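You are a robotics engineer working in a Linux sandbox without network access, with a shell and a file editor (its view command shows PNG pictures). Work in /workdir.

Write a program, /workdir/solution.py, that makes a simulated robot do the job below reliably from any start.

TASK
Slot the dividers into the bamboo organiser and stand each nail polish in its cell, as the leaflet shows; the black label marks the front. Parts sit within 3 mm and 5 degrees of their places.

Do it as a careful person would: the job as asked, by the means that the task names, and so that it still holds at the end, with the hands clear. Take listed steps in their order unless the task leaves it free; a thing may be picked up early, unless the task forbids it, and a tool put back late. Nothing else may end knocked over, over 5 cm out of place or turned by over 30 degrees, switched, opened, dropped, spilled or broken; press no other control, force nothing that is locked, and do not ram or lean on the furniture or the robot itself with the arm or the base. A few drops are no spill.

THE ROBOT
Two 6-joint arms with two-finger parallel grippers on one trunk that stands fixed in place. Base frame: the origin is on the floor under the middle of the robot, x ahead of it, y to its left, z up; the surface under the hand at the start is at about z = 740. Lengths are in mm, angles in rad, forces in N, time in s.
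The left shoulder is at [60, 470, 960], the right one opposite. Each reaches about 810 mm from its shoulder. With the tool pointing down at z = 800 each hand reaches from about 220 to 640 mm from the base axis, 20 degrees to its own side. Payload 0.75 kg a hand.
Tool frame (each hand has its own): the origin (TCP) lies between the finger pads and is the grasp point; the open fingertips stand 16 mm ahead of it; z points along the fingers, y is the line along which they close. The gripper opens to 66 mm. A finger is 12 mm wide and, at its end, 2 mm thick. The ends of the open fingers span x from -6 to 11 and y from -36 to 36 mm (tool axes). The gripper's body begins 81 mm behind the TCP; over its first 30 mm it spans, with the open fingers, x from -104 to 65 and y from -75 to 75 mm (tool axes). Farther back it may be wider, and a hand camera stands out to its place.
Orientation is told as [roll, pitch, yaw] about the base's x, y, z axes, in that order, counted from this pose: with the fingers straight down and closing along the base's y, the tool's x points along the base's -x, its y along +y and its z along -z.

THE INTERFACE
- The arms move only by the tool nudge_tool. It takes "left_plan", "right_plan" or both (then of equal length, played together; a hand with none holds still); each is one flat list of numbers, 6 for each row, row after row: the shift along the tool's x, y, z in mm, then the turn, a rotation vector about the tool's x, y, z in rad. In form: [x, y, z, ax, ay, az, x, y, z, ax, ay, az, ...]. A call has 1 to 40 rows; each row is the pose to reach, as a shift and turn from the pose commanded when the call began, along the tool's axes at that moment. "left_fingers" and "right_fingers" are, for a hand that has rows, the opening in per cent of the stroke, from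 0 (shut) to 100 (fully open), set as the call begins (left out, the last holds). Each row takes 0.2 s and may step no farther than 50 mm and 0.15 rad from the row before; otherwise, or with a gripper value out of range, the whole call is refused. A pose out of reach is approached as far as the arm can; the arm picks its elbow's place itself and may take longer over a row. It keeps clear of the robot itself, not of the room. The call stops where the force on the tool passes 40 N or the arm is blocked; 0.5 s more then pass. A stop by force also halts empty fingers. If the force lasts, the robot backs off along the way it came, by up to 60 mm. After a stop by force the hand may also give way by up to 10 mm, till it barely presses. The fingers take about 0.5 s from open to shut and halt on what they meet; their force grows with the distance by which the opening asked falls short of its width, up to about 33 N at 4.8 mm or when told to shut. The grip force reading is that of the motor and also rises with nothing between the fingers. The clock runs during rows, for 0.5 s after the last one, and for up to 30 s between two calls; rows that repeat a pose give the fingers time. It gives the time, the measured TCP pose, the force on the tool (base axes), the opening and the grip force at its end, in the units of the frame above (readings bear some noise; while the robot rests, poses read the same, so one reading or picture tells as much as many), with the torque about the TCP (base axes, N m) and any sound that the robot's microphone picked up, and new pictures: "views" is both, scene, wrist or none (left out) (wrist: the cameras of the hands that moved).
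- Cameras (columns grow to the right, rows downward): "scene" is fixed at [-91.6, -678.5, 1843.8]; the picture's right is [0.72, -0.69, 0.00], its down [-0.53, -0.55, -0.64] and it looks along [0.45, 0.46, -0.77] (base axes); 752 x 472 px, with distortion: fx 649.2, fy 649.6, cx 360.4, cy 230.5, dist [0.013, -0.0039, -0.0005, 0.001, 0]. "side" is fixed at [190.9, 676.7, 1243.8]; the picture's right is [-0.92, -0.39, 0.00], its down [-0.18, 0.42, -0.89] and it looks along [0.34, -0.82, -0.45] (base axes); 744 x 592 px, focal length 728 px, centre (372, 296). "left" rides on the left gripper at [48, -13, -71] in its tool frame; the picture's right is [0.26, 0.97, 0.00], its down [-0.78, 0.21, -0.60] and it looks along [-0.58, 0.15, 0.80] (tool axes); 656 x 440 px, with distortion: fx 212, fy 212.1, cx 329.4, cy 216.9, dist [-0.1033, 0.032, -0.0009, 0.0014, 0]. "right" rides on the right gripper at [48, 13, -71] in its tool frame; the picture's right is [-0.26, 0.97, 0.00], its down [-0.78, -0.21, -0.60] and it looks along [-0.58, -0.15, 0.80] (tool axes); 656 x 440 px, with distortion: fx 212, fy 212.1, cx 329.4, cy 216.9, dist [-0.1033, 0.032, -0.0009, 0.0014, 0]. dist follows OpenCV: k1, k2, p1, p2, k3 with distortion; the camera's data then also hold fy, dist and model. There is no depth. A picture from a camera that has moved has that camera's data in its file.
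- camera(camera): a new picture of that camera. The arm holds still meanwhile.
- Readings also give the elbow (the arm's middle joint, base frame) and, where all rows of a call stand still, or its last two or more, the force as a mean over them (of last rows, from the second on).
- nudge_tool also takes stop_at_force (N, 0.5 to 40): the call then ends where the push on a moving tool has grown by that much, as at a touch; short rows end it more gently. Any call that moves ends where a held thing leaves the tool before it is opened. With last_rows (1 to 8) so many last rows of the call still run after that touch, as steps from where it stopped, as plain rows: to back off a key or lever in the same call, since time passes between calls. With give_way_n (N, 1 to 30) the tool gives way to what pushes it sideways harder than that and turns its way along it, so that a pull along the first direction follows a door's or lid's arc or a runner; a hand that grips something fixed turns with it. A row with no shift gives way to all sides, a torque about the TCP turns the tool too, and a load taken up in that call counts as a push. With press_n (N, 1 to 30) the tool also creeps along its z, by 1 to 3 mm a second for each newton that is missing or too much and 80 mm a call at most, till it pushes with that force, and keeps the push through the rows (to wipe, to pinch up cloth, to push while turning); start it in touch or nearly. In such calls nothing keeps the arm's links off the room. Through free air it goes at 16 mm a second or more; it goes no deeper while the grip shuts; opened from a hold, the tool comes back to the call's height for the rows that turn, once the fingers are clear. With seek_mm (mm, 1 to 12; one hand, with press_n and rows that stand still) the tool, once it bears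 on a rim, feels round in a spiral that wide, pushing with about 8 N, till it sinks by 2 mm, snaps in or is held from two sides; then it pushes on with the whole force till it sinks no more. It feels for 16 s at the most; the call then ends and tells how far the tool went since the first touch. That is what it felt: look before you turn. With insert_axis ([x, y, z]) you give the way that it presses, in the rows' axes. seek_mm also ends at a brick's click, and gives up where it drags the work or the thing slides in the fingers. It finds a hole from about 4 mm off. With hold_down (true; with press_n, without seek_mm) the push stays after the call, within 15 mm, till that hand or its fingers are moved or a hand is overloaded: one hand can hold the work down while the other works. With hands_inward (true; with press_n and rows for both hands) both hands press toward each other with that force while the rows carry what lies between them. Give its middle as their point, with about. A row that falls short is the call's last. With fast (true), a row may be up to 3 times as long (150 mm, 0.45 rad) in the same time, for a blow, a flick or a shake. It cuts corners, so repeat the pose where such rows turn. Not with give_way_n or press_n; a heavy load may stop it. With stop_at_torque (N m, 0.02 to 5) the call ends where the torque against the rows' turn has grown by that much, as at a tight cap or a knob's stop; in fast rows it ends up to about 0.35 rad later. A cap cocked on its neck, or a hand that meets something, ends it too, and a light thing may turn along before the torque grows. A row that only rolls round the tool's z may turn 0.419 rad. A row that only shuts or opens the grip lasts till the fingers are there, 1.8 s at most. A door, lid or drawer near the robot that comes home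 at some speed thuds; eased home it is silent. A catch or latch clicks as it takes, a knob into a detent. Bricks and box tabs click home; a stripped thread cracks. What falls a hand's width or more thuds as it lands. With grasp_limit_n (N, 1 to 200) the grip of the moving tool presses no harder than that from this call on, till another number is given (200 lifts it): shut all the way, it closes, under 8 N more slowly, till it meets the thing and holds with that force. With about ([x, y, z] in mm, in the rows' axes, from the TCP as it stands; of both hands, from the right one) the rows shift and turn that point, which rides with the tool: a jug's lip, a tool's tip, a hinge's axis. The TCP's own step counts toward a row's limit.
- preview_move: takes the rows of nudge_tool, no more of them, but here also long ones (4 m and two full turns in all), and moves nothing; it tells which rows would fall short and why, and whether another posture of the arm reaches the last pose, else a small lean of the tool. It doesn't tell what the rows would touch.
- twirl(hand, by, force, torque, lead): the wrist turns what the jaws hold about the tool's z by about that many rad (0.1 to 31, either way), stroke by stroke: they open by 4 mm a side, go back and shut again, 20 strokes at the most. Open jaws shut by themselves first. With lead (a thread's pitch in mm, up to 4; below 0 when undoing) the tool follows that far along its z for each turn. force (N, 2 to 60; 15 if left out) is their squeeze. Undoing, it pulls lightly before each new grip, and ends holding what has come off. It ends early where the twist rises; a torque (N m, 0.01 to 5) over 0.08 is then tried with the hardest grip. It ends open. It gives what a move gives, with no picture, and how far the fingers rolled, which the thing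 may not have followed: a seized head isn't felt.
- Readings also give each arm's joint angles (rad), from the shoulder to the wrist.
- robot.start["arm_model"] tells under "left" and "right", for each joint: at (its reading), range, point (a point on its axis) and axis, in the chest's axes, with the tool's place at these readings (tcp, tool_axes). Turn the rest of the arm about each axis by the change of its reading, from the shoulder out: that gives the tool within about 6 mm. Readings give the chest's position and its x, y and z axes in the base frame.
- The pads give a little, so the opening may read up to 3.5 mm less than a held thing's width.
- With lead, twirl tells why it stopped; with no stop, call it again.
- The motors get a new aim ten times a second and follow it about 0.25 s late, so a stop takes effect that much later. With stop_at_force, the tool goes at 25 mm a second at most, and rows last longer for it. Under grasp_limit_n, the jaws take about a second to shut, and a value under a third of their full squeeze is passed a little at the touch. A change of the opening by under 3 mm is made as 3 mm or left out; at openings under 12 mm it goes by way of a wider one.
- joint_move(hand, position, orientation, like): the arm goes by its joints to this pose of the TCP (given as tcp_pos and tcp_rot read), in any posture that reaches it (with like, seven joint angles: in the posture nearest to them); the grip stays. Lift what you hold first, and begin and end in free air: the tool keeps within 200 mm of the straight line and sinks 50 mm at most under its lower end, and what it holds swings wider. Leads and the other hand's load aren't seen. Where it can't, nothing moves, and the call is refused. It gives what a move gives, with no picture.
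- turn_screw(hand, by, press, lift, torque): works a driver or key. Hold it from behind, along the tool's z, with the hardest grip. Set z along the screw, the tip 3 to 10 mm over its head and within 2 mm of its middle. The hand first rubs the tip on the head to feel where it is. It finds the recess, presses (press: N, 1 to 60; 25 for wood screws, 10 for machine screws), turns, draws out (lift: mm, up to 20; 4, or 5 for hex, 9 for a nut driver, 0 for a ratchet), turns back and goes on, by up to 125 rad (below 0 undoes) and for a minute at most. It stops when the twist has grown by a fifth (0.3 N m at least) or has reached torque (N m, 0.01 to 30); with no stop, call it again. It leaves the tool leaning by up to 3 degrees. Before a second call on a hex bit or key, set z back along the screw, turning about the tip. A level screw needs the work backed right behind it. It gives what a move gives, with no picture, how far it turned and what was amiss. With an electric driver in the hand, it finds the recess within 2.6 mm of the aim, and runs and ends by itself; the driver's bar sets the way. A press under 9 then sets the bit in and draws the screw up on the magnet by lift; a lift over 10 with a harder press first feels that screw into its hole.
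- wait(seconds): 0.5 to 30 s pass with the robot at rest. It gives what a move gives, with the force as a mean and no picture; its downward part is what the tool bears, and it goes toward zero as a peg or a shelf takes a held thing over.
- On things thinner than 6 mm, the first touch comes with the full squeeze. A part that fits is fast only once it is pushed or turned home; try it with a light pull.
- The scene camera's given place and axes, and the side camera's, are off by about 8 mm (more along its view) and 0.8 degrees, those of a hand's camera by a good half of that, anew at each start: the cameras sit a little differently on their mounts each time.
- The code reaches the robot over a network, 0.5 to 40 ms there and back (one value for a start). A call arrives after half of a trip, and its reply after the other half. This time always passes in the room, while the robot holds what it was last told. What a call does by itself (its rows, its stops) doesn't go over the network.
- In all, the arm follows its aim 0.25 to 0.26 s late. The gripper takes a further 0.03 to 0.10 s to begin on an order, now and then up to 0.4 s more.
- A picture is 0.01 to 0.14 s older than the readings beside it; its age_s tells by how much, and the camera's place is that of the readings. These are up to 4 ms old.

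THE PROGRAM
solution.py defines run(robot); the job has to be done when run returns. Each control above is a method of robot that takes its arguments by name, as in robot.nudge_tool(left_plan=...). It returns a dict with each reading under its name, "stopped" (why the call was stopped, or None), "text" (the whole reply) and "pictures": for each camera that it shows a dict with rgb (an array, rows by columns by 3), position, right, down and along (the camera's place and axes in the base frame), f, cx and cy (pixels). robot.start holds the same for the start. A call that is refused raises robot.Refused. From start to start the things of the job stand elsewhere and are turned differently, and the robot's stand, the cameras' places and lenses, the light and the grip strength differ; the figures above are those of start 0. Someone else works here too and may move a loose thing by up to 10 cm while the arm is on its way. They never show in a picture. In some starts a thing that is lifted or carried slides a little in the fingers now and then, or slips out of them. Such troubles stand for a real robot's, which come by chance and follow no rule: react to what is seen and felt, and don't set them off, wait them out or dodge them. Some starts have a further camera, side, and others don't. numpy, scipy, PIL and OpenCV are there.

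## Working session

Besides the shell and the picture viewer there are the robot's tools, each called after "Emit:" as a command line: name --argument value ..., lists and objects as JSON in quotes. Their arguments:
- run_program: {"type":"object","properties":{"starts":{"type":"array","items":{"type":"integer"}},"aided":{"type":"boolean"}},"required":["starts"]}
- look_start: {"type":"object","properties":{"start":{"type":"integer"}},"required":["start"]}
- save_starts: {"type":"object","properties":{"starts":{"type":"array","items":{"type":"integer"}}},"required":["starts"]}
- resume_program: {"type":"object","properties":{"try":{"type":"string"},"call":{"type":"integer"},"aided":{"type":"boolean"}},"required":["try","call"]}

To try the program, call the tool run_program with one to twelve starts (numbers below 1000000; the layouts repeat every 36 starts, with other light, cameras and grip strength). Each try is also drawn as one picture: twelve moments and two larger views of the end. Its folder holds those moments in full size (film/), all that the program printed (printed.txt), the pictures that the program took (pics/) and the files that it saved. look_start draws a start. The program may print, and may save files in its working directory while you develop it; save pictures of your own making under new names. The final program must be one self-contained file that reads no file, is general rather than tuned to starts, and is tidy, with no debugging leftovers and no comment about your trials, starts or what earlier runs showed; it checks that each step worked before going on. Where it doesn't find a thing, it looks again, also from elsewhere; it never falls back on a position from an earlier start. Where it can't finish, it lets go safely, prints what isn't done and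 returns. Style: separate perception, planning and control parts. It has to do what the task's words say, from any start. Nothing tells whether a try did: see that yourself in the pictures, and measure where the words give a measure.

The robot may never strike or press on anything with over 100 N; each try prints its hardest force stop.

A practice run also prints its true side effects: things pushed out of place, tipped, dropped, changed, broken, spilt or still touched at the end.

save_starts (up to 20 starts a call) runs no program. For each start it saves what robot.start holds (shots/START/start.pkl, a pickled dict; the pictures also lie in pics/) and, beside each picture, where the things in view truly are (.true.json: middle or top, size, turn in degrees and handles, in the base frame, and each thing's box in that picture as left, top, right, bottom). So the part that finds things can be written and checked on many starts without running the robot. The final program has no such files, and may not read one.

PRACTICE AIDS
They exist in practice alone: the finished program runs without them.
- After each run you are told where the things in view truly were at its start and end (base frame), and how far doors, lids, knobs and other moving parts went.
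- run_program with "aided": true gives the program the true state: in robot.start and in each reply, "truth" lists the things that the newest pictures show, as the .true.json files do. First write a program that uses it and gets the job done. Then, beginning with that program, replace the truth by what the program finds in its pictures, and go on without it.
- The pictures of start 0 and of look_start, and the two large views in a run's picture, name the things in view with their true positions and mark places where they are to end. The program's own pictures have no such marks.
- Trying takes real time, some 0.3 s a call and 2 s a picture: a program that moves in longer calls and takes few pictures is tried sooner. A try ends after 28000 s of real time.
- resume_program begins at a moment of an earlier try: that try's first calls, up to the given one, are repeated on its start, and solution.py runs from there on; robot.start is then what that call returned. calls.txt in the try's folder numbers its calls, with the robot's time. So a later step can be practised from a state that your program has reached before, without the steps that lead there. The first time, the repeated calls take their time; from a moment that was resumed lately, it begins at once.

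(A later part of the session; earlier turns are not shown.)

```bash
cd /workdir && sed -n 120,175p dev/hooks.py; sed -n 175,241p src/20_models.py; cat src/40_estimate.py
```

```text
_ins=Job.inspect
Job.inspect=lambda self,names:_ins(self,[n for n in names if n in _OPT.get('only',PARTS)])
_pa=Job.put_all
def _pa2(self,step,names,last=False):
    names=[n for n in names if n in _OPT.get('only',PARTS)]
    if names: return _pa(self,step,names,last and 'only' not in _OPT)
Job.put_all=_pa2
def _ti(self,*a): Exception.__init__(self,*a); _flush(); print('[%d] TROUBLE'%_S['n'],*a)
Trouble.__init__=_ti
def _wrap(name):
    f=getattr(Job,name)
    def g(self,*a,**k):
        _flush(); print('[%d] t=%.0f %s'%(_S['n'],_S['reply']['time'],name),*[x for x in a if isinstance(x,str) or isinstance(x,list) and len(x)<4])
        _S[name]=_S.get(name,0)+1
        if _S[name]>_OPT.get(name,99): raise SystemError('dev stop')
        sh=_OPT.get('shift',{}).pop(' '.join([name]+[x for x in a if isinstance(x,str)]),None)
        if sh:
            sc=self.scene
            for w in ([c for c in CELLS if sc.parent(c)=='table'] if sh[0]=='tray' else [sh[0]]):
                P=sc.pose(w); P=shifted(P@pose(rotation=turn(Z,np.radians(sh[3]))),(sh[1],sh[2],0)); sc.frames[w].local=inverse(sc.pose(sc.parent(w)))@P
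            print('[%d] INJECTED SHIFT'%_S['n'],sh)
        try: return f(self,*a,**k)
        finally: _flush()
    setattr(Job,name,g)
for _n in ('survey','slide','set_down','push_home','take','hover','put_bottle','search','seek','inspect','withdraw'):
    if hasattr(Job,_n): _wrap(_n)
_run=run
def run(robot):
    global _OPT
    if isinstance(_OPT,list):
        _k=int(open('/workdir/dev/counter').read()); open('/workdir/dev/counter','w').write(str(_k+1)); _OPT=_OPT[_k%len(_OPT)]
    print('OPT',_OPT); t=_time.time(); c=_time.process_time()
    try: _run(_Robot(robot))
    except Exception: print(_tb.format_exc())
    _flush(); print('calls',_S['n'],'looks',len(_S['looks']),'real %.0f cpu %.0f'%(_time.time()-t,_time.process_time()-c))
    _b.print(''.join(l[:110].rstrip()+'\n' for l in open('dbg.txt').readlines() if ('TROUBLE' in l or 'INJECT' in l) and 'slip' not in _OPT or 'Error' in l or l.startswith(('calls','Stopped','The ')))[-1200:])
    _pk.dump(dict(start={k:v for k,v in robot.start.items() if k!='pictures'},log=_S['log'],looks=_S['looks'],moves=_S['moves']),open('log.pkl','wb'))
            shape.edge((start, side * y, -height), (end, side * y, -height), side * Y, -Z, OUTLINE)
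        for way in (-1, 1):
            corner = (way * half, side * y, 2 - height), (way * half, side * y, 0)
            shape.edge(*corner, side * Y, way * X, CUT)
            shape.edge(*corner, way * X, side * Y, OUTLINE)
            for notches, start in ((upper, -2), (lower, 2 - height)):
                for x in np.add(notches, way * NOTCH / 2):
                    shape.edge((x, side * y, start), (x, side * y, -height / 2), side * Y, -way * X, CUT)
    return shape


def fallen_shape(upright, up):
    """Of a divider that lies or leans, with this direction pointing up, the outlines of the lit faces are what shows."""
    shape = Shape()
    rows = np.vstack([upright.rows, upright.rows[np.abs(upright.rows[:, 3]) > 0.5][:, np.r_[0:6, 9:12, 6:9, 12]]])
    light, light_beside = rows[:, 6:9] @ up, np.maximum(rows[:, 9:12] @ up, 0)
    rows[:, 12] = np.where(rows[:, 12] == CUT, CUT, np.where(light > light_beside + 0.5, TOP, OUTLINE))
    shape.boxes, shape.rows = upright.boxes, rows[light > 0.4 - 0.7 * np.abs(rows[:, 7])]
    return shape


def joined(parts):
    """One shape from (shape, pose) pairs that are turned by about whole right angles."""
    whole = Shape()
    for shape, place in parts:
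        rows = shape.rows.copy()
        rows[:, :12] = (rows[:, :12].reshape(-1, 3) @ place[:3, :3].T).reshape(-1, 12)
        rows[:, :3] += place[:3, 3]
        whole.rows = np.vstack([whole.rows, rows])
        for corners in shape.boxes:
            whole.box(*apply(place, corners))
    return whole


# One finger in the tool frame, y counted from its inner face: two convex hulls; its outline and its cut-out.
FINGER_HULLS = [np.array(corners, float) for corners in (
    [(8.4, 0, 15.6), (-1.4, 0, 15.5), (8.4, 2.3, 14.8), (20, 27, -42), (22, 3, -42), (-26, 7, -53), (-22, 22, -53)],
    [(31, 3, -51), (31, 26, -51), (24, 26, -42), (32, 28, -59), (28, 28, -67), (-26, 6, -53), (-26, 6, -68),
     (22, 3, -70), (22, 30, -70)])]
FINGER_OUTLINE = [((8.58, 2.25, 14.66), (17.18, 20.85, -28.17), Y), ((-0.59, -0.26, 15.62), (-23.66, 6.15, -47.47), -X),
                  ((8.45, -0.04, 14.72), (-1.32, -0.25, 14.35), Z), ((0.98, 2.21, -6.82), (-16.34, 7.01, -54.76), -X),
                  ((-15.72, 7.22, -56.8), (-4.31, 7.31, -56.81), -Z), ((3.05, 2.32, -6.76), (6.0, 3.88, -22.09), X)]


def finger_shape(opening):
    shape = Shape()
    for side, (start, end, outward) in itertools.product((-1, 1), FINGER_OUTLINE):
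        start, end = ((np.array(point) + Y * opening / 2) * (1, side, 1) for point in (start, end))
        shape.edge(start, end, np.zeros(3), outward * (1, side, 1), DARK)
    return shape


def hand_shape(opening, stroke=0.0):
    """Generous boxes round the fingers as they shut by some stroke, the gripper's body, its camera and the wrist."""
    shape = Shape()
    for side, (back, front, thickness, reach) in itertools.product((-1, 1), (
            (-7, 13, 6, 17), (-10, 15, 11, 7), (-14, 18, 16, -6), (-16, 19, 19, -18), (-18, 21, 22, -25), (-26, 34, 32, -32))):
        shape.box((back, side * ((opening - stroke) / 2 - 1), -81), (front, side * (opening / 2 + thickness), reach))
    shape.box((-42, -77, -125), (42, 77, -78))
    shape.box((30, -28, -105), (70, 28, -66))
    shape.box((-122, -28, -160), (-30, 28, -92))
    shape.box((-45, -45, -260), (45, 45, -120))
    return shape


ORGANISER = organiser_shape()
DIVIDERS = {kind: divider_shape(kind) for kind in DIVIDER_HALF}
# --------------------------------------------------------------------------------------------------
# Perception, part 2: one Kalman filter over the arms' errors, the cameras' mounts and the parts' poses.
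# --------------------------------------------------------------------------------------------------

class Frame:
    """A pose within a parent frame, with six error terms: a twist along its own axes."""

    def __init__(self, parent, local, terms):
        self.parent, self.local, self.terms = parent, local, terms

    def effect(self, place):
        return adjoint(place)

    def correct(self, error):
        self.local = self.local @ twist_pose(error)


class ArmFrame(Frame):
    """The end of an arm, whose six error terms are offsets of the joints' readings."""

    def __init__(self, chain, terms):
        super().__init__(None, np.eye(4), terms)
        self.chain, self.offsets = chain, np.zeros(6)

    def read(self, angles):
        self.angles = angles
        self.local, self.twists = self.chain.forward(angles + self.offsets)

    def effect(self, place):
        return self.twists

    def correct(self, error):
        self.offsets = self.offsets + error
        self.read(self.angles)


class Estimate:
    """A tree of named frames with the joint covariance of their errors."""

    def __init__(self):
        self.frames, self.covariance = {}, np.zeros((0, 0))

    def _terms(self, name, covariance):
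        if name in self.frames:
            terms = self.frames[name].terms
        else:
            terms = slice(len(self.covariance), len(self.covariance) + 6)
            self.covariance = np.pad(self.covariance, (0, 6))
        self.covariance[terms], self.covariance[:, terms] = 0, 0
        self.covariance[terms, terms] = covariance
        return terms

    def put(self, name, parent, local, covariance):
        self.frames[name] = Frame(parent, local, self._terms(name, covariance))

    def put_arm(self, name, chain, covariance):
        self.frames[name] = ArmFrame(chain, self._terms(name, covariance))

    def loosen(self, name, covariance):
        terms = self.frames[name].terms
        self.covariance[terms, terms] += covariance

    def fade(self, name, keep, covariance):
        """Lets a frame's error relax toward zero with this covariance, keeping a part of it."""
        frame = self.frames[name]
        frame.local = twist_pose(pose_twist(frame.local) * keep)
        self.covariance[frame.terms] *= keep
        self.covariance[:, frame.terms] *= keep
        self.loosen(name, covariance * (1 - keep ** 2))

    def _locate(self, name):
        if name is None:
            return np.eye(4), np.zeros((6, len(self.covariance)))
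        frame = self.frames[name]
        place, jacobian = self._locate(frame.parent)
        place = place @ frame.local
        jacobian[:, frame.terms] += frame.effect(place)
        return place, jacobian

    def relation(self, name, within):
        """A frame's pose within another, and how the error terms move it there."""
        (place, jacobian), (base, base_jacobian) = self._locate(name), self._locate(within)
        return inverse(base) @ place, adjoint(inverse(base)) @ (jacobian - base_jacobian)

    def pose(self, name, within=None):
        return self.relation(name, within)[0]

    def predict(self, name, within):
        place, jacobian = self.relation(name, within)
        return place, jacobian @ self.covariance @ jacobian.T

    def learn(self, name, within, fit):
        total = np.zeros(len(self.covariance))
        for _ in range(3):
            place, jacobian = self.relation(name, within)
            effect = fit.matrix @ jacobian
            gain = np.linalg.solve(effect @ self.covariance @ effect.T + np.eye(6), effect @ self.covariance).T
            error = gain @ (fit.target - fit.matrix @ pose_twist(place @ inverse(fit.pose)) + effect @ total)
            for frame in self.frames.values():
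                frame.correct((error - total)[frame.terms])
            total = error
        self.covariance -= gain @ effect @ self.covariance
        self.covariance = (self.covariance + self.covariance.T) / 2
```

```bash
cd /workdir && wc -l src/* && cat src/90_job.py
```

```text
     7 src/00_head.py
   219 src/10_geometry.py
   241 src/20_models.py
   322 src/30_vision.py
   103 src/40_estimate.py
   317 src/50_scene.py
   282 src/60_planning.py
   141 src/65_places.py
   211 src/70_control.py
   249 src/80_worker.py
   339 src/90_job.py
  2431 total
# --------------------------------------------------------------------------------------------------
# Control, part 3: the job, step by step. A step starts from what the scene holds, checks its result
# and raises Trouble if that is amiss; the hands are then made safe and the step is tried again.
# --------------------------------------------------------------------------------------------------

TRIES, TRIES_PER_HOLD = 12, 4
INSET, SLOPE = 3.0, 16.0
TOLERANCE, CENTRING = 2.5, 1.7


class Job(Worker):
    def __init__(self, robot):
        super().__init__(robot)
        self.home, self.undone, self.pushed, self.tries_with_hold = None, list(PARTS), set(), 0

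    # The organiser

    def survey(self):
        """Finds all things, and by its label the organiser's front."""
        scene = self.scene
        self.search(["organiser", "rack", *CELLS])
        feet = np.array([scene.pose(colour)[:2, 3] for colour in CELLS])
        self.tray = rectangle(pose((*(feet.max(0) + feet.min(0)) / 2, 0)), np.ptp(feet, axis=0) / 2 + 41)
        for lookout in LOOKOUTS[2:]:
            self.go_to_lookout(lookout)
            votes = sum(scene.label_side(view) for view in self.body.look(SIDES) if scene.locate([view], "organiser"))
            if votes < 0:
                scene.place("organiser", "table", scene.pose("organiser") @ HALF_TURN, level_spread(5, 2))
            if votes:
                return
        raise Trouble("the organiser's label is not seen")

    def slide_map(self):
        return SlideMap(self.scene.chains, self.scene.pose("organiser"), self.outlines())

    def slide(self, goal):
        """Takes the organiser by its side walls and slides it over the table."""
        body, scene = self.body, self.scene

        def route():
            path = self.slide_map().path(goal)
            holds, count = plan_wall_grips(scene.chains, path)
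            if count < 2:
                raise Trouble("there is no free way for the organiser")
            place = scene.pose("organiser")
            return path[:count], {side: Grip(place @ hold, WALL_OPENING, WALL + RIB) for side, hold in holds.items()}

        for _ in range(4):
            if distance(scene.pose("organiser"), goal) < 10:
                return
            grips = self.reach_for("organiser", lambda: route()[1], {})
            path = route()[0]
            self.close_on("organiser", grips)
            holds = {side: scene.pose(f"{side} tool", "organiser") for side in SIDES}
            places = [blend(a, b, part) for a, b in zip([scene.pose("organiser"), *path[1:]], path[1:]) for part in (0.5, 1)]
            try:
                body.follow({side: [place @ holds[side] for place in places] for side in SIDES}, free=False, rest=2)
            finally:
                moved = blend(*[body.tool(side) @ inverse(holds[side]) for side in SIDES], 0.5)
                scene.place("organiser", "table", flat_pose(*moved[:2, 3], path[0][2, 3], yaw_of(moved)), level_spread(5, 2))
            body.fingers(dict.fromkeys(SIDES, WALL_OPENING))
            self.lift(SIDES, 70)
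            self.expect(SIDES, "organiser")
        raise Trouble("the organiser does not slide to where it is wanted")

    def prepare(self, stages):
        """Slides the organiser to where the first of these stages can be done, unless it stands well."""
        if stage_efforts(self.scene.chains, self.scene.pose("organiser"), stages[0]).max() > MOST_EFFORT:
            goal = self.slide_map().workplace(stages)
            if goal is None:
                raise Trouble("there is no place for the organiser within reach")
            self.slide(goal)

    def hold(self, name, stages):
        """Has a part in hand. A hold with which too many tries fail is given up.

        The organiser is not slid while a fallen part lies on it, and is slid out of the way of one that lies too close.
        """
        scene, side = self.scene, hand_for(name)
        if scene.held(side) != name:
            if scene.parent(name) != "organiser" or scene.is_upright(name):
                self.prepare(stages)
            fallen = scene.parent(name) == "table" and not scene.is_upright(name)
            if fallen and plan_grip(scene, scene.chains[side], name, ()) is None:
                self.slide(self.home)
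            self.take(name)
            self.tries_with_hold = 0
        self.tries_with_hold += 1
        if self.tries_with_hold > TRIES_PER_HOLD:
            self.take_anew(name)

    def take_anew(self, name):
        self.set_down(hand_for(name))
        raise Trouble(f"{title(name)} cannot be brought to its place as it is held")

    # Dividers. Their slot is given in the organiser's frame, with its x pointing away from the shoulder.

    def misfit(self, name, slot):
        """A divider's two bottom corners in its slot's frame: how far along it, sideways and over the rim they are."""
        ends = np.outer((-1, 1), X * DIVIDER_HALF[DIVIDER_KINDS[name]])
        place = nearest_half_turn(self.scene.pose(name, "organiser"), slot)
        return (apply(inverse(slot) @ place, ends - Z * DIVIDER_HEIGHT) - ends).T

    def is_in_grooves(self, name):
        along, aside, above = self.misfit(name, SLOTS[name])
        return self.scene.is_upright(name) and np.abs(along).max() < 10 and np.abs(aside).max() < 4 and above.max() < -5

    def entry(self, name, slot, inset, near, far):
        """The tool's pose that holds the divider at its slot: so far from the near wall, its ends this high."""
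        divider = self.scene.pose("organiser") @ slot @ entry_pose(DIVIDER_KINDS[name], inset, near, far)
        return divider @ self.scene.pose("left tool", name)

    def is_well_held(self, name, slot):
        """Whether the divider can go all the way into its slot as it lies in the fingers."""
        tools = np.array([self.entry(name, slot, INSET, 0, SLOPE), self.entry(name, slot, 0, -DIVIDER_HEIGHT, -DIVIDER_HEIGHT)])
        return (serves(DIVIDER_KINDS[name], self.scene.pose("left tool", name))
                and strain(self.scene.chains["left"], tools, 0, slack=6).max() <= 0)

    def hover(self, name, slot):
        """Brings the held divider over its slot, near end low, and sees how it lies in the fingers."""
        scene, place = self.scene, self.scene.pose("organiser") @ slot
        for _ in range(4):
            if not self.is_well_held(name, slot):
                self.take_anew(name)
            above = self.entry(name, slot, INSET, 24, 24 + SLOPE)
            self.travel({"left": self.raised("left", above, 10), **self.watcher("left", place[:3, 3] + Z * 15, place[:3, 0])},
                        clear=RIM + 35)
            self.body.move({"left": self.raised("left", above, 0)}, step=8)
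            self.watch("left", 6, 4)
            if (np.abs(self.misfit(name, slot) - [(INSET, INSET), (0, 0), (24, 24 + SLOPE)]).max() < 8
                    and serves(DIVIDER_KINDS[name], scene.pose("left tool", name))):
                return
        raise Trouble(f"{title(name)} does not come over its slot")

    def feel_in(self, name, start, end, way, swing, swings, offset=0.0):
        """Moves the held divider while swinging one of its ends from side to side, so that this finds its groove."""
        arm, corner = self.body.arms["left"], X * way * DIVIDER_HALF[DIVIDER_KINDS[name]] - Z * DIVIDER_HEIGHT
        held, goals = self.scene.pose(name, "left tool"), []
        for part in np.linspace(0, 1, 6 * swings + 1)[1:]:
            tool = blend(start, end, part)
            point, anchor = apply(tool @ held, [corner, corner * (-1, 1, 1)])
            goals.append(arm.swung(tool, anchor, point, way * offset + swing * np.sin(swings * np.pi * part)))
        self.body.follow({"left": goals}, free=False)

    def enter_near_groove(self, name, slot):
        """Sets the near end into its groove and draws it against the wall."""
        for height in (12, 4):
            tool = self.entry(name, slot, INSET, height, height + SLOPE)
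            corner = apply(tool @ self.scene.pose(name, "left tool"), (-DIVIDER_HALF[DIVIDER_KINDS[name]], 0, -DIVIDER_HEIGHT))
            tool = self.body.arms["left"].eased(tool, corner)
            self.body.move({"left": tool}, step=6)
        inside, along = shifted(tool, -12 * Z), (self.scene.pose("organiser") @ slot)[:3, 0]
        self.feel_in(name, tool, inside, -1, 3.0, 3)
        self.feel_in(name, inside, shifted(inside, -4 * Z - (INSET + 2.5) * along), -1, 1.5, 2)
        self.watch("left", 0.7, 3)
        if self.misfit(name, slot)[2, 0] > -3:
            raise Trouble(f"{title(name)} does not find its first groove")

    def enter_far_groove(self, name, slot):
        """Lowers the far end, the near one staying against the wall, and goes on lower while it is not seen to be in."""
        near, far = np.minimum(self.misfit(name, slot)[2], (-7, 4))
        start = self.entry(name, slot, -1.5, near, far)
        self.body.move({"left": start}, step=5, free=False)
        for depth in (10, 14, 18):
            end = self.entry(name, slot, -4, min(near, 3 - depth), min(far - 6, -depth))
            self.feel_in(name, start, end, 1, 3.0, 5, -self.misfit(name, slot)[1, 1])
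            self.watch("left", 0.7, 3)
            start, (near, far) = self.body.tool("left"), self.misfit(name, slot)[2]
            if max(near, far) < -2.5:
                return
            if not -22 < near < -3:
                break
        raise Trouble(f"{title(name)} does not find its second groove")

    def push_home(self, name, slot):
        """Levels the divider in its grooves and pushes it down, the harder the more it sticks; then lets go."""
        body, scene = self.body, self.scene
        depth, floor = min(self.misfit(name, slot)[2].min(), -12), -DIVIDER_HEIGHT
        body.move({"left": [self.entry(name, slot, -1, z, z) for z in (depth, floor - 4)]}, step=6, free=False)
        for beyond in (12, 22):
            if self.misfit(name, slot)[2].mean() > floor + 1:
                body.move({"left": self.raised("left", self.entry(name, slot, -1, floor, floor), -beyond)}, step=6, free=False)
        between_walls = shifted(scene.pose(name, "organiser"), -self.misfit(name, slot)[0].mean() * slot[:3, 0])
        scene.put(name, "organiser", between_walls, spread((0.6, 0.4, 3), (0.3, 1.5, 0.2)))
        scene.loosen("organiser", level_spread(1.5, 0.5))
        self.let_go("left", DIVIDER_OPENING)

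    def fit_divider(self, name):
        """Puts a divider in. One that sticks in its grooves is pushed once more, and after that drawn out again."""
        scene = self.scene
        if name in scene.lost:
            self.seek(name)
        started = not scene.held("left") and self.is_in_grooves(name)
        if started and self.check(name):
            return
        self.hold(name, ["long", "short", "bottles"][DIVIDER_KINDS[name] == "short":])
        slot = inverse(scene.pose("organiser")) @ facing_away(scene.chains["left"], scene.pose("organiser") @ SLOTS[name])
        if started and name not in self.pushed:
            self.pushed.add(name)
        else:
            self.pushed.discard(name)
            if self.body.tool("left")[2, 3] < TABLE + RIM + 40:
                self.lift(["left"], DIVIDER_LIFT, step=15)
            self.hover(name, slot)
            self.enter_near_groove(name, slot)
            self.enter_far_groove(name, slot)
        self.push_home(name, slot)
        if not self.check(name):
            raise Trouble(f"{title(name)} does not go all the way down")

    # Bottles

    def put_bottle(self, colour):
        """Lowers the held bottle into the middle of its cell and lets go."""
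        body, scene = self.body, self.scene
        turned = plan_turn(scene, scene.chains["right"], colour)
        if turned is None:
            self.take_anew(colour)

        def tool_at(height):
            return scene.pose("organiser") @ CELLS[colour] @ pose(Z * height) @ turned @ scene.pose("right tool", colour)

        watcher = self.watcher("right", apply(scene.pose("organiser") @ CELLS[colour], Z * (RIM + 9)))
        self.travel({"right": self.raised("right", tool_at(BOTTLE_LIFT), 0), **watcher})
        self.expect(["left"], "organiser")
        self.travel({"right": tool_at(RIM + 22)})
        body.move({"right": tool_at(RIM + 12)}, step=10)
        self.watch("right", 5, 3)
        if distance(body.tool("right"), tool_at(RIM + 12), 60) > 12:
            raise Trouble(f"{title(colour)} is not over its cell")
        for heights in [(RIM - 3, 22, 11, 2.5)] + [(16, 9, 2.5)] * 4:
            body.descend({"right": tool_at(0)}, heights, scene.pose(colour, "right tool")[:3, 3])
            foot = scene.pose(colour, "organiser")[:2, 3]
            if np.linalg.norm(foot - CELLS[colour][:2, 3]) < 1.1:
                break
        scene.put(colour, "organiser", flat_pose(*foot, FLOOR, yaw_of(turned)), spread((2, 2, 0.3), (0.5, 0.5, 0)))
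        self.let_go("right", BOTTLE_RELEASE)

    def stand_bottle(self, colour):
        if colour in self.scene.lost:
            self.seek(colour)
        if not self.scene.held("right") and self.error(colour) < 10 and self.check(colour):
            return
        self.hold(colour, ["bottles"])
        self.put_bottle(colour)
        if not self.check(colour):
            raise Trouble(f"{title(colour)} is not in the middle of its cell")

    # Checks

    def error(self, name):
        """How far a part is from its place. For a divider in its grooves that is how high it still stands."""
        if name in CELLS:
            return distance(self.scene.pose(name, "organiser"), CELLS[name], 0) if self.scene.is_upright(name) else np.inf
        return self.misfit(name, SLOTS[name])[2].max() + DIVIDER_HEIGHT if self.is_in_grooves(name) else np.inf

    def check(self, name):
        """Whether both hands' cameras see a part well within the tolerance of its place."""
        views = self.body.look([other_hand(hand_for(name)), hand_for(name)])
        self.scene.locate(views, "organiser")
        if not self.scene.locate(views, name):
            self.scene.lose(name)
            raise Trouble(f"{title(name)} is not seen at its place")
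        good = self.error(name) < (CENTRING if name in CELLS else TOLERANCE)
        if good and name in SLOTS:
            self.scene.put(name, "organiser", SLOTS[name], spread((0.3, 0.2, 0.1), 0.1))
        return good

    def inspect(self, names):
        """Looks at the organiser from three sides; gives those of the parts that are not seen at their places."""
        scene, side, seen = self.scene, hand_for(names[0]), set()
        for name in names:
            scene.loosen(name, spread((2, 2, 0), 0) if name in CELLS else spread((0, 0, 1.5), (0, 0.5, 0)))
        for view in self.tour(side, viewpoints(scene.chains[side], apply(scene.pose("organiser"), Z * RIM))):
            seen |= {name for name in names if scene.track(view, name)}
        amiss = [name for name in names if name not in seen or self.error(name) > TOLERANCE]
        for name in names:
            if name in SLOTS and name not in amiss:
                scene.put(name, "organiser", SLOTS[name], spread((0.3, 0.2, 0.1), 0.1))
        return amiss

    # The whole job

    def attempt(self, step, *arguments, tries=TRIES):
        for count in range(1, tries + 1):
            try:
                self.recover()
                return step(*arguments)
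            except Trouble:
                if count == tries:
                    raise

    def slide_home(self):
        try:
            self.attempt(self.slide, self.home, tries=4)
        except Trouble as trouble:
            print("The organiser is not back where it stood:", trouble)

    def put_all(self, step, names, last=False):
        """Puts parts in, after the last ones slides the organiser home, and mends what an inspection then shows."""
        amiss = names
        for _ in range(3):
            for name in amiss:
                self.attempt(step, name)
                self.undone.remove(name)
            if last:
                self.slide_home()
            amiss = self.attempt(self.inspect, names)
            self.undone += amiss
            if not amiss:
                return
        raise Trouble("not all parts stay in their places")

    def do(self):
        self.attempt(self.survey, tries=3)
        self.home = self.scene.pose("organiser")
        self.put_all(self.fit_divider, list(SLOTS))
        self.put_all(self.stand_bottle, list(CELLS), last=True)

    def withdraw(self):
        """Sets down what is still held, puts an unfinished organiser back if its way is known, and takes both hands away."""
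        for side in SIDES:
            if self.scene.held(side):
                self.set_down(side)
        if self.undone and self.home is not None and not self.scene.lost:
            self.slide_home()
        self.go_to_lookout(LOOKOUTS[-1])


def run(robot):
    job = Job(robot)
    try:
        job.do()
    except Trouble as trouble:
        print(f"Stopped: {trouble}. Not in place:", ", ".join(map(title, job.undone)) or "nothing that is known")
    try:
        job.attempt(job.withdraw, tries=3)
    except Trouble as trouble:
        print("The hands could not be taken clear:", trouble)
```

```bash
cd /workdir && cat src/80_worker.py
```

```text
# --------------------------------------------------------------------------------------------------
# Control, part 2: looking for things, reaching for them, taking them and setting them down.
# The left hand handles the dividers and the right hand the bottles; the free hand's camera watches.
# --------------------------------------------------------------------------------------------------

SAFE_HEIGHT = TABLE + 130
HELD_DIVIDER, HELD_BOTTLE = spread((1.5, 0.3, 1.2), (0.7, 0.7, 0.3)), spread((2, 2, 1.5), (1.5, 1.5, 0))


def hand_for(name):
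    return "right" if name in CELLS else "left"


def other_hand(side):
    return "right" if side == "left" else "left"


class Worker:
    def __init__(self, robot):
        self.scene = Scene(robot.start)
        self.body = Body(robot, self.scene)
        self.tray, self.failed_grips, self.tried_rests = None, {name: [] for name in PARTS}, {name: [] for name in PARTS}

    # Looking

    def go_to_lookout(self, lookout):
        free = [side for side in SIDES if not self.scene.held(side)]
        self.travel({side: lookout_pose(side, *lookout) for side in free}, dict.fromkeys(free, FULL_OPENING))

    def search(self, names):
        """Looks from one lookout after another until each of the named things has been seen twice at one place."""
        scene, sightings = self.scene, dict.fromkeys(names, 0)
        for lookout in LOOKOUTS + LOW_LOOKOUTS:
            self.go_to_lookout(lookout)
            for side, view in zip(SIDES, self.body.look(SIDES)):
                for name in names:
                    if sightings[name] and scene.track(view, name):
                        sightings[name] += 1
                    elif sightings[name] < 2 and (name == "organiser" or side == hand_for(name)) and scene.find(view, name):
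                        sightings[name] = 1
            if min(sightings.values()) >= 2:
                return
        raise Trouble("not found: " + ", ".join(title(name) for name in names if sightings[name] < 2))

    def tour(self, side, stations):
        """Yields a picture from each pose of one hand, while the other keeps out of the way."""
        for tool in stations:
            self.travel({side: tool, other_hand(side): lookout_pose(other_hand(side), *LOOKOUTS[-1])}, {side: FULL_OPENING})
            view, = self.body.look([side])
            self.scene.locate([view], "organiser")
            self.scene.track(view, "rack")
            yield view

    def seek(self, name):
        """Looks for a lost part, round where it was last and then from afar, until three pictures agree on its pose."""
        scene, side, suspected, sightings = self.scene, hand_for(name), [], 0
        for holder in ("organiser", "rack"):
            scene.loosen(holder, level_spread(4, 1))
        last = scene.pose(name)
        point = np.r_[apply(last, middle_of(name))[:2], TABLE + 25]
        for afar, radius in zip((False, False, True, False, False), (300, 500, 1200, 1200, 1200)):
            stations = [] if afar else viewpoints(scene.chains[side], point)
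            if len(stations) < 2:
                stations = [lookout_pose(side, *lookout) for lookout in LOOKOUTS]
            views = []
            for view in self.tour(side, stations):
                seen = sightings > 0 and scene.track(view, name)
                if seen is False:
                    scene.lose(name)
                    sightings, seen = 0, scene.find(view, name, suspected)
                sightings += bool(seen)
                if sightings == 3:
                    return
                views.append(view)
            suspected = scene.suspect(views, name, last, radius)
            point = apply(suspected[0][0], middle_of(name)) if suspected else point
        scene.lose(name)
        raise Trouble(f"{title(name)} is not to be found")

    def expect(self, cameras, name):
        """Makes sure where a thing is, and first what carries it. Its neighbours are brought up to date on the way."""
        scene, views = self.scene, self.body.look(cameras)
        holder = scene.parent(name) if name in PARTS else name
        if holder != "table" and scene.locate(views, holder) is False and scene.is_upright(name):
            self.search([holder])
        elif name in PARTS and scene.locate(views, name) is False:
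            raise Trouble(f"{title(name)} is not where it was")
        elif name in CELLS:
            for other in scene.others(name):
                if other in CELLS and distance(scene.pose(other), scene.pose(name), 0) < 120:
                    scene.locate(views, other)

    def see_held(self, side, views, shift, degrees):
        """Whether it is seen how a part lies in the fingers, in which it may have slid and pivoted by about so much."""
        scene, name = self.scene, self.scene.held(side)
        for size in ((shift, degrees), (10, 10), (10, 25)):
            scene.loosen(name, pivot_spread(scene.pose(f"{side} fingers", name), *size))
            seen = scene.locate(views, name)
            if seen is not False:
                return bool(seen)
        return False

    def watch(self, side, shift, degrees):
        """Looks from both hands at the organiser and at what this hand holds."""
        scene, before = self.scene, self.scene.pose("organiser")
        scene.loosen("organiser", level_spread(1.0, 0.3))
        views = self.body.look([other_hand(side), side])
        if not scene.locate(views, "organiser"):
            self.search(["organiser"])
        elif distance(before, scene.pose("organiser")) < 20:
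            if self.see_held(side, views, shift, degrees):
                return
            raise Trouble(f"{title(scene.held(side))} is not seen in the fingers")
        raise Trouble("the organiser has been moved")

    def watcher(self, side, point, line=None):
        """The goal of the free hand for watching this one at work at a point."""
        other = other_hand(side)
        tool = watching_pose(self.scene.chains[other], point, line)
        return {other: lookout_pose(other, *LOOKOUTS[-1]) if tool is None else tool}

    def outlines(self, but=None):
        """What is covered of the table, the organiser aside."""
        loose = [name for name in self.scene.others(but) if name in PARTS and self.scene.parent(name) == "table"]
        return [self.tray] + [self.scene.outline(name) for name in ["rack"] + loose]

    # Moving

    def raised(self, side, place, rise):
        """The pose lifted, and leant away from the shoulder by as little as keeps it within reach."""
        chain, goal = self.scene.chains[side], shifted(place, Z * rise)
        axis = turn(Z, heading(chain, goal[:3, 3])) @ -Y
        leant = (pose(goal[:3, 3], turn(axis, angle) @ goal[:3, :3]) for angle in np.radians(np.arange(0, 40)))
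        return next((place for place in leant if chain.overreach(place) < 0), goal)

    def lift(self, sides, rise, **options):
        self.body.move({side: self.raised(side, self.body.tool(side), rise) for side in sides}, **options)

    def safe_height(self, side, goal, clear):
        """The tool's height at which what it holds stays this far over the table as it turns on its way to a goal."""
        scene, name = self.scene, self.scene.held(side)
        if not name:
            return SAFE_HEIGHT
        points = apply(scene.pose(name, f"{side} tool"), scene.shapes[name].surface())
        way = scene.chains[side].line(self.body.tool(side), goal, 60)
        return TABLE + clear - min((points @ tool[2, :3]).min() for tool in way)

    def travel(self, goals, openings=None, clear=FLOOR + BOTTLE_LIFT):
        """Takes hands to poses by way of a safe height."""
        routes = {}
        for side, goal in goals.items():
            start, height = self.body.tool(side), self.safe_height(side, goal, clear)
            far = np.linalg.norm(gap(start, goal)[[0, 1, 3, 4, 5]] * (1, 1, 100, 100, 100)) > 15
            routes[side] = [self.raised(side, place, height - place[2, 3]) for place in (start, goal)
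                            if far and place[2, 3] < height - 3] + [goal]
        self.body.move(routes, openings=openings)

    def reach_for(self, name, plan, watcher):
        """Brings open fingers down round a thing, following it if it is moved. The plan gives each hand's grip."""
        scene, body = self.scene, self.body
        for _ in range(4):
            before, grips = scene.pose(name), plan()
            self.travel({**watcher, **{side: self.raised(side, backed(grip.tool, 65), 0) for side, grip in grips.items()}},
                        {**dict.fromkeys(watcher, FULL_OPENING), **{side: grip.opening for side, grip in grips.items()}})
            for heights in ((APPROACH,), (10, 0)):
                self.expect(list(grips), name)
                goals = {side: scene.pose(name) @ inverse(before) @ grip.tool for side, grip in grips.items()}
                astray = any(distance(body.tool(side), goal) > 150 for side, goal in goals.items())
                if astray or distance(before, scene.pose(name)) > 15:
                    break
                body.descend(goals, heights)
            else:
                return grips
        raise Trouble(f"{title(name)} does not stay where it is seen")

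    def close_on(self, name, grips):
        """Shuts the fingers and makes sure that they hold something as wide as was planned."""
        for side, grip in grips.items():
            if grip.rise:
                self.lift([side], grip.rise, step=5, free=False)
        self.body.fingers(dict.fromkeys(grips, 0))
        if not all(max(grip.width - 6, 1.5) < self.scene.opening[side] < grip.width + 1.5 for side, grip in grips.items()):
            raise Trouble(f"{title(name)} is not in the fingers")

    def take(self, name):
        """Takes hold of a part. If that fails, the part has to be looked for anew."""
        scene, side, tried = self.scene, hand_for(name), []

        def plan():
            grip = plan_grip(scene, scene.chains[side], name, self.failed_grips[name])
            if grip is None:
                raise Trouble(f"{title(name)} is out of reach")
            tried.append(grip.tool)
            return {side: grip}

        goal = scene.pose("organiser") @ PARTS[name]
        points = [np.r_[place[:2, 3], TABLE + RIM + 15] for place in (goal, scene.pose(name))]
        nearest = min(points, key=lambda point: abs(point[1] - scene.chains[other_hand(side)].shoulder[1]))
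        try:
            self.close_on(name, self.reach_for(name, plan, self.watcher(side, nearest, goal[:3, 0] if name in SLOTS else None)))
        except Trouble:
            scene.lose(name)
            self.failed_grips[name] += tried[-1:]
            raise
        scene.pinch(side, name, HELD_BOTTLE if name in CELLS else HELD_DIVIDER)

    def set_down(self, side):
        """Sets the held part down where it can be taken better; if the hand hides it, as it was last seen in the fingers."""
        scene, body, name = self.scene, self.body, self.scene.held(side)
        for _ in range(3):
            rest = plan_rest(scene, side, self.outlines(name) + [scene.outline("organiser")], self.tried_rests[name])
            if rest is None:
                raise Trouble(f"there is no place to set {title(name)} down")
            tool, point = rest @ scene.pose(f"{side} tool", name), apply(rest, middle_of(name))
            watcher = self.watcher(side, point + Z * 40, None if name in CELLS else rest[:3, 0])
            self.travel({side: self.raised(side, tool, 45), **watcher})
            views = body.look([other_hand(side), side])
            for holder in ("organiser", "rack"):
                scene.locate(views, holder)
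            self.see_held(side, views[::-1], 6, 5)
            if distance(tool, rest @ scene.pose(f"{side} tool", name)) < 25:
                break
        tool = rest @ scene.pose(f"{side} tool", name)
        self.tried_rests[name].append(tool)
        body.move({side: shifted(tool, Z * 12)}, step=10)
        body.move({side: shifted(tool, Z * -3)}, step=4, free=False)
        own_axes = adjoint(pose(rotation=rest[:3, :3].T))
        scene.place(name, scene.support(name, rest), rest, own_axes @ spread((4, 4, 1), (1, 1, 1.5)) @ own_axes.T)
        self.let_go(side, scene.opening[side] + 16)

    def let_go(self, side, opening, rise=75):
        self.body.fingers({side: opening})
        self.body.move({side: self.raised(side, backed(self.body.tool(side), rise), 0)}, step=15)

    def recover(self):
        """Lets go of whatever is not carried, and lifts both hands clear."""
        body, scene = self.body, self.scene
        shut = [side for side in SIDES if body.shut[side] and not scene.held(side)]
        if shut:
            body.fingers({side: scene.opening[side] + 14 for side in shut})
        for side, arm in body.arms.items():
            rise = SAFE_HEIGHT - arm.tool[2, 3]
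            if rise > 15 and arm.solve(self.raised(side, arm.tool, rise)) is not None:
                self.lift([side], rise, step=15, free=False)
            if arm.flipped or arm.tool[2, 3] < SAFE_HEIGHT - 30:
                body.draw_back(side)
        for side, arm in body.arms.items():
            if arm.flipped or not arm.in_step:
                body.get_in_step(side)
```

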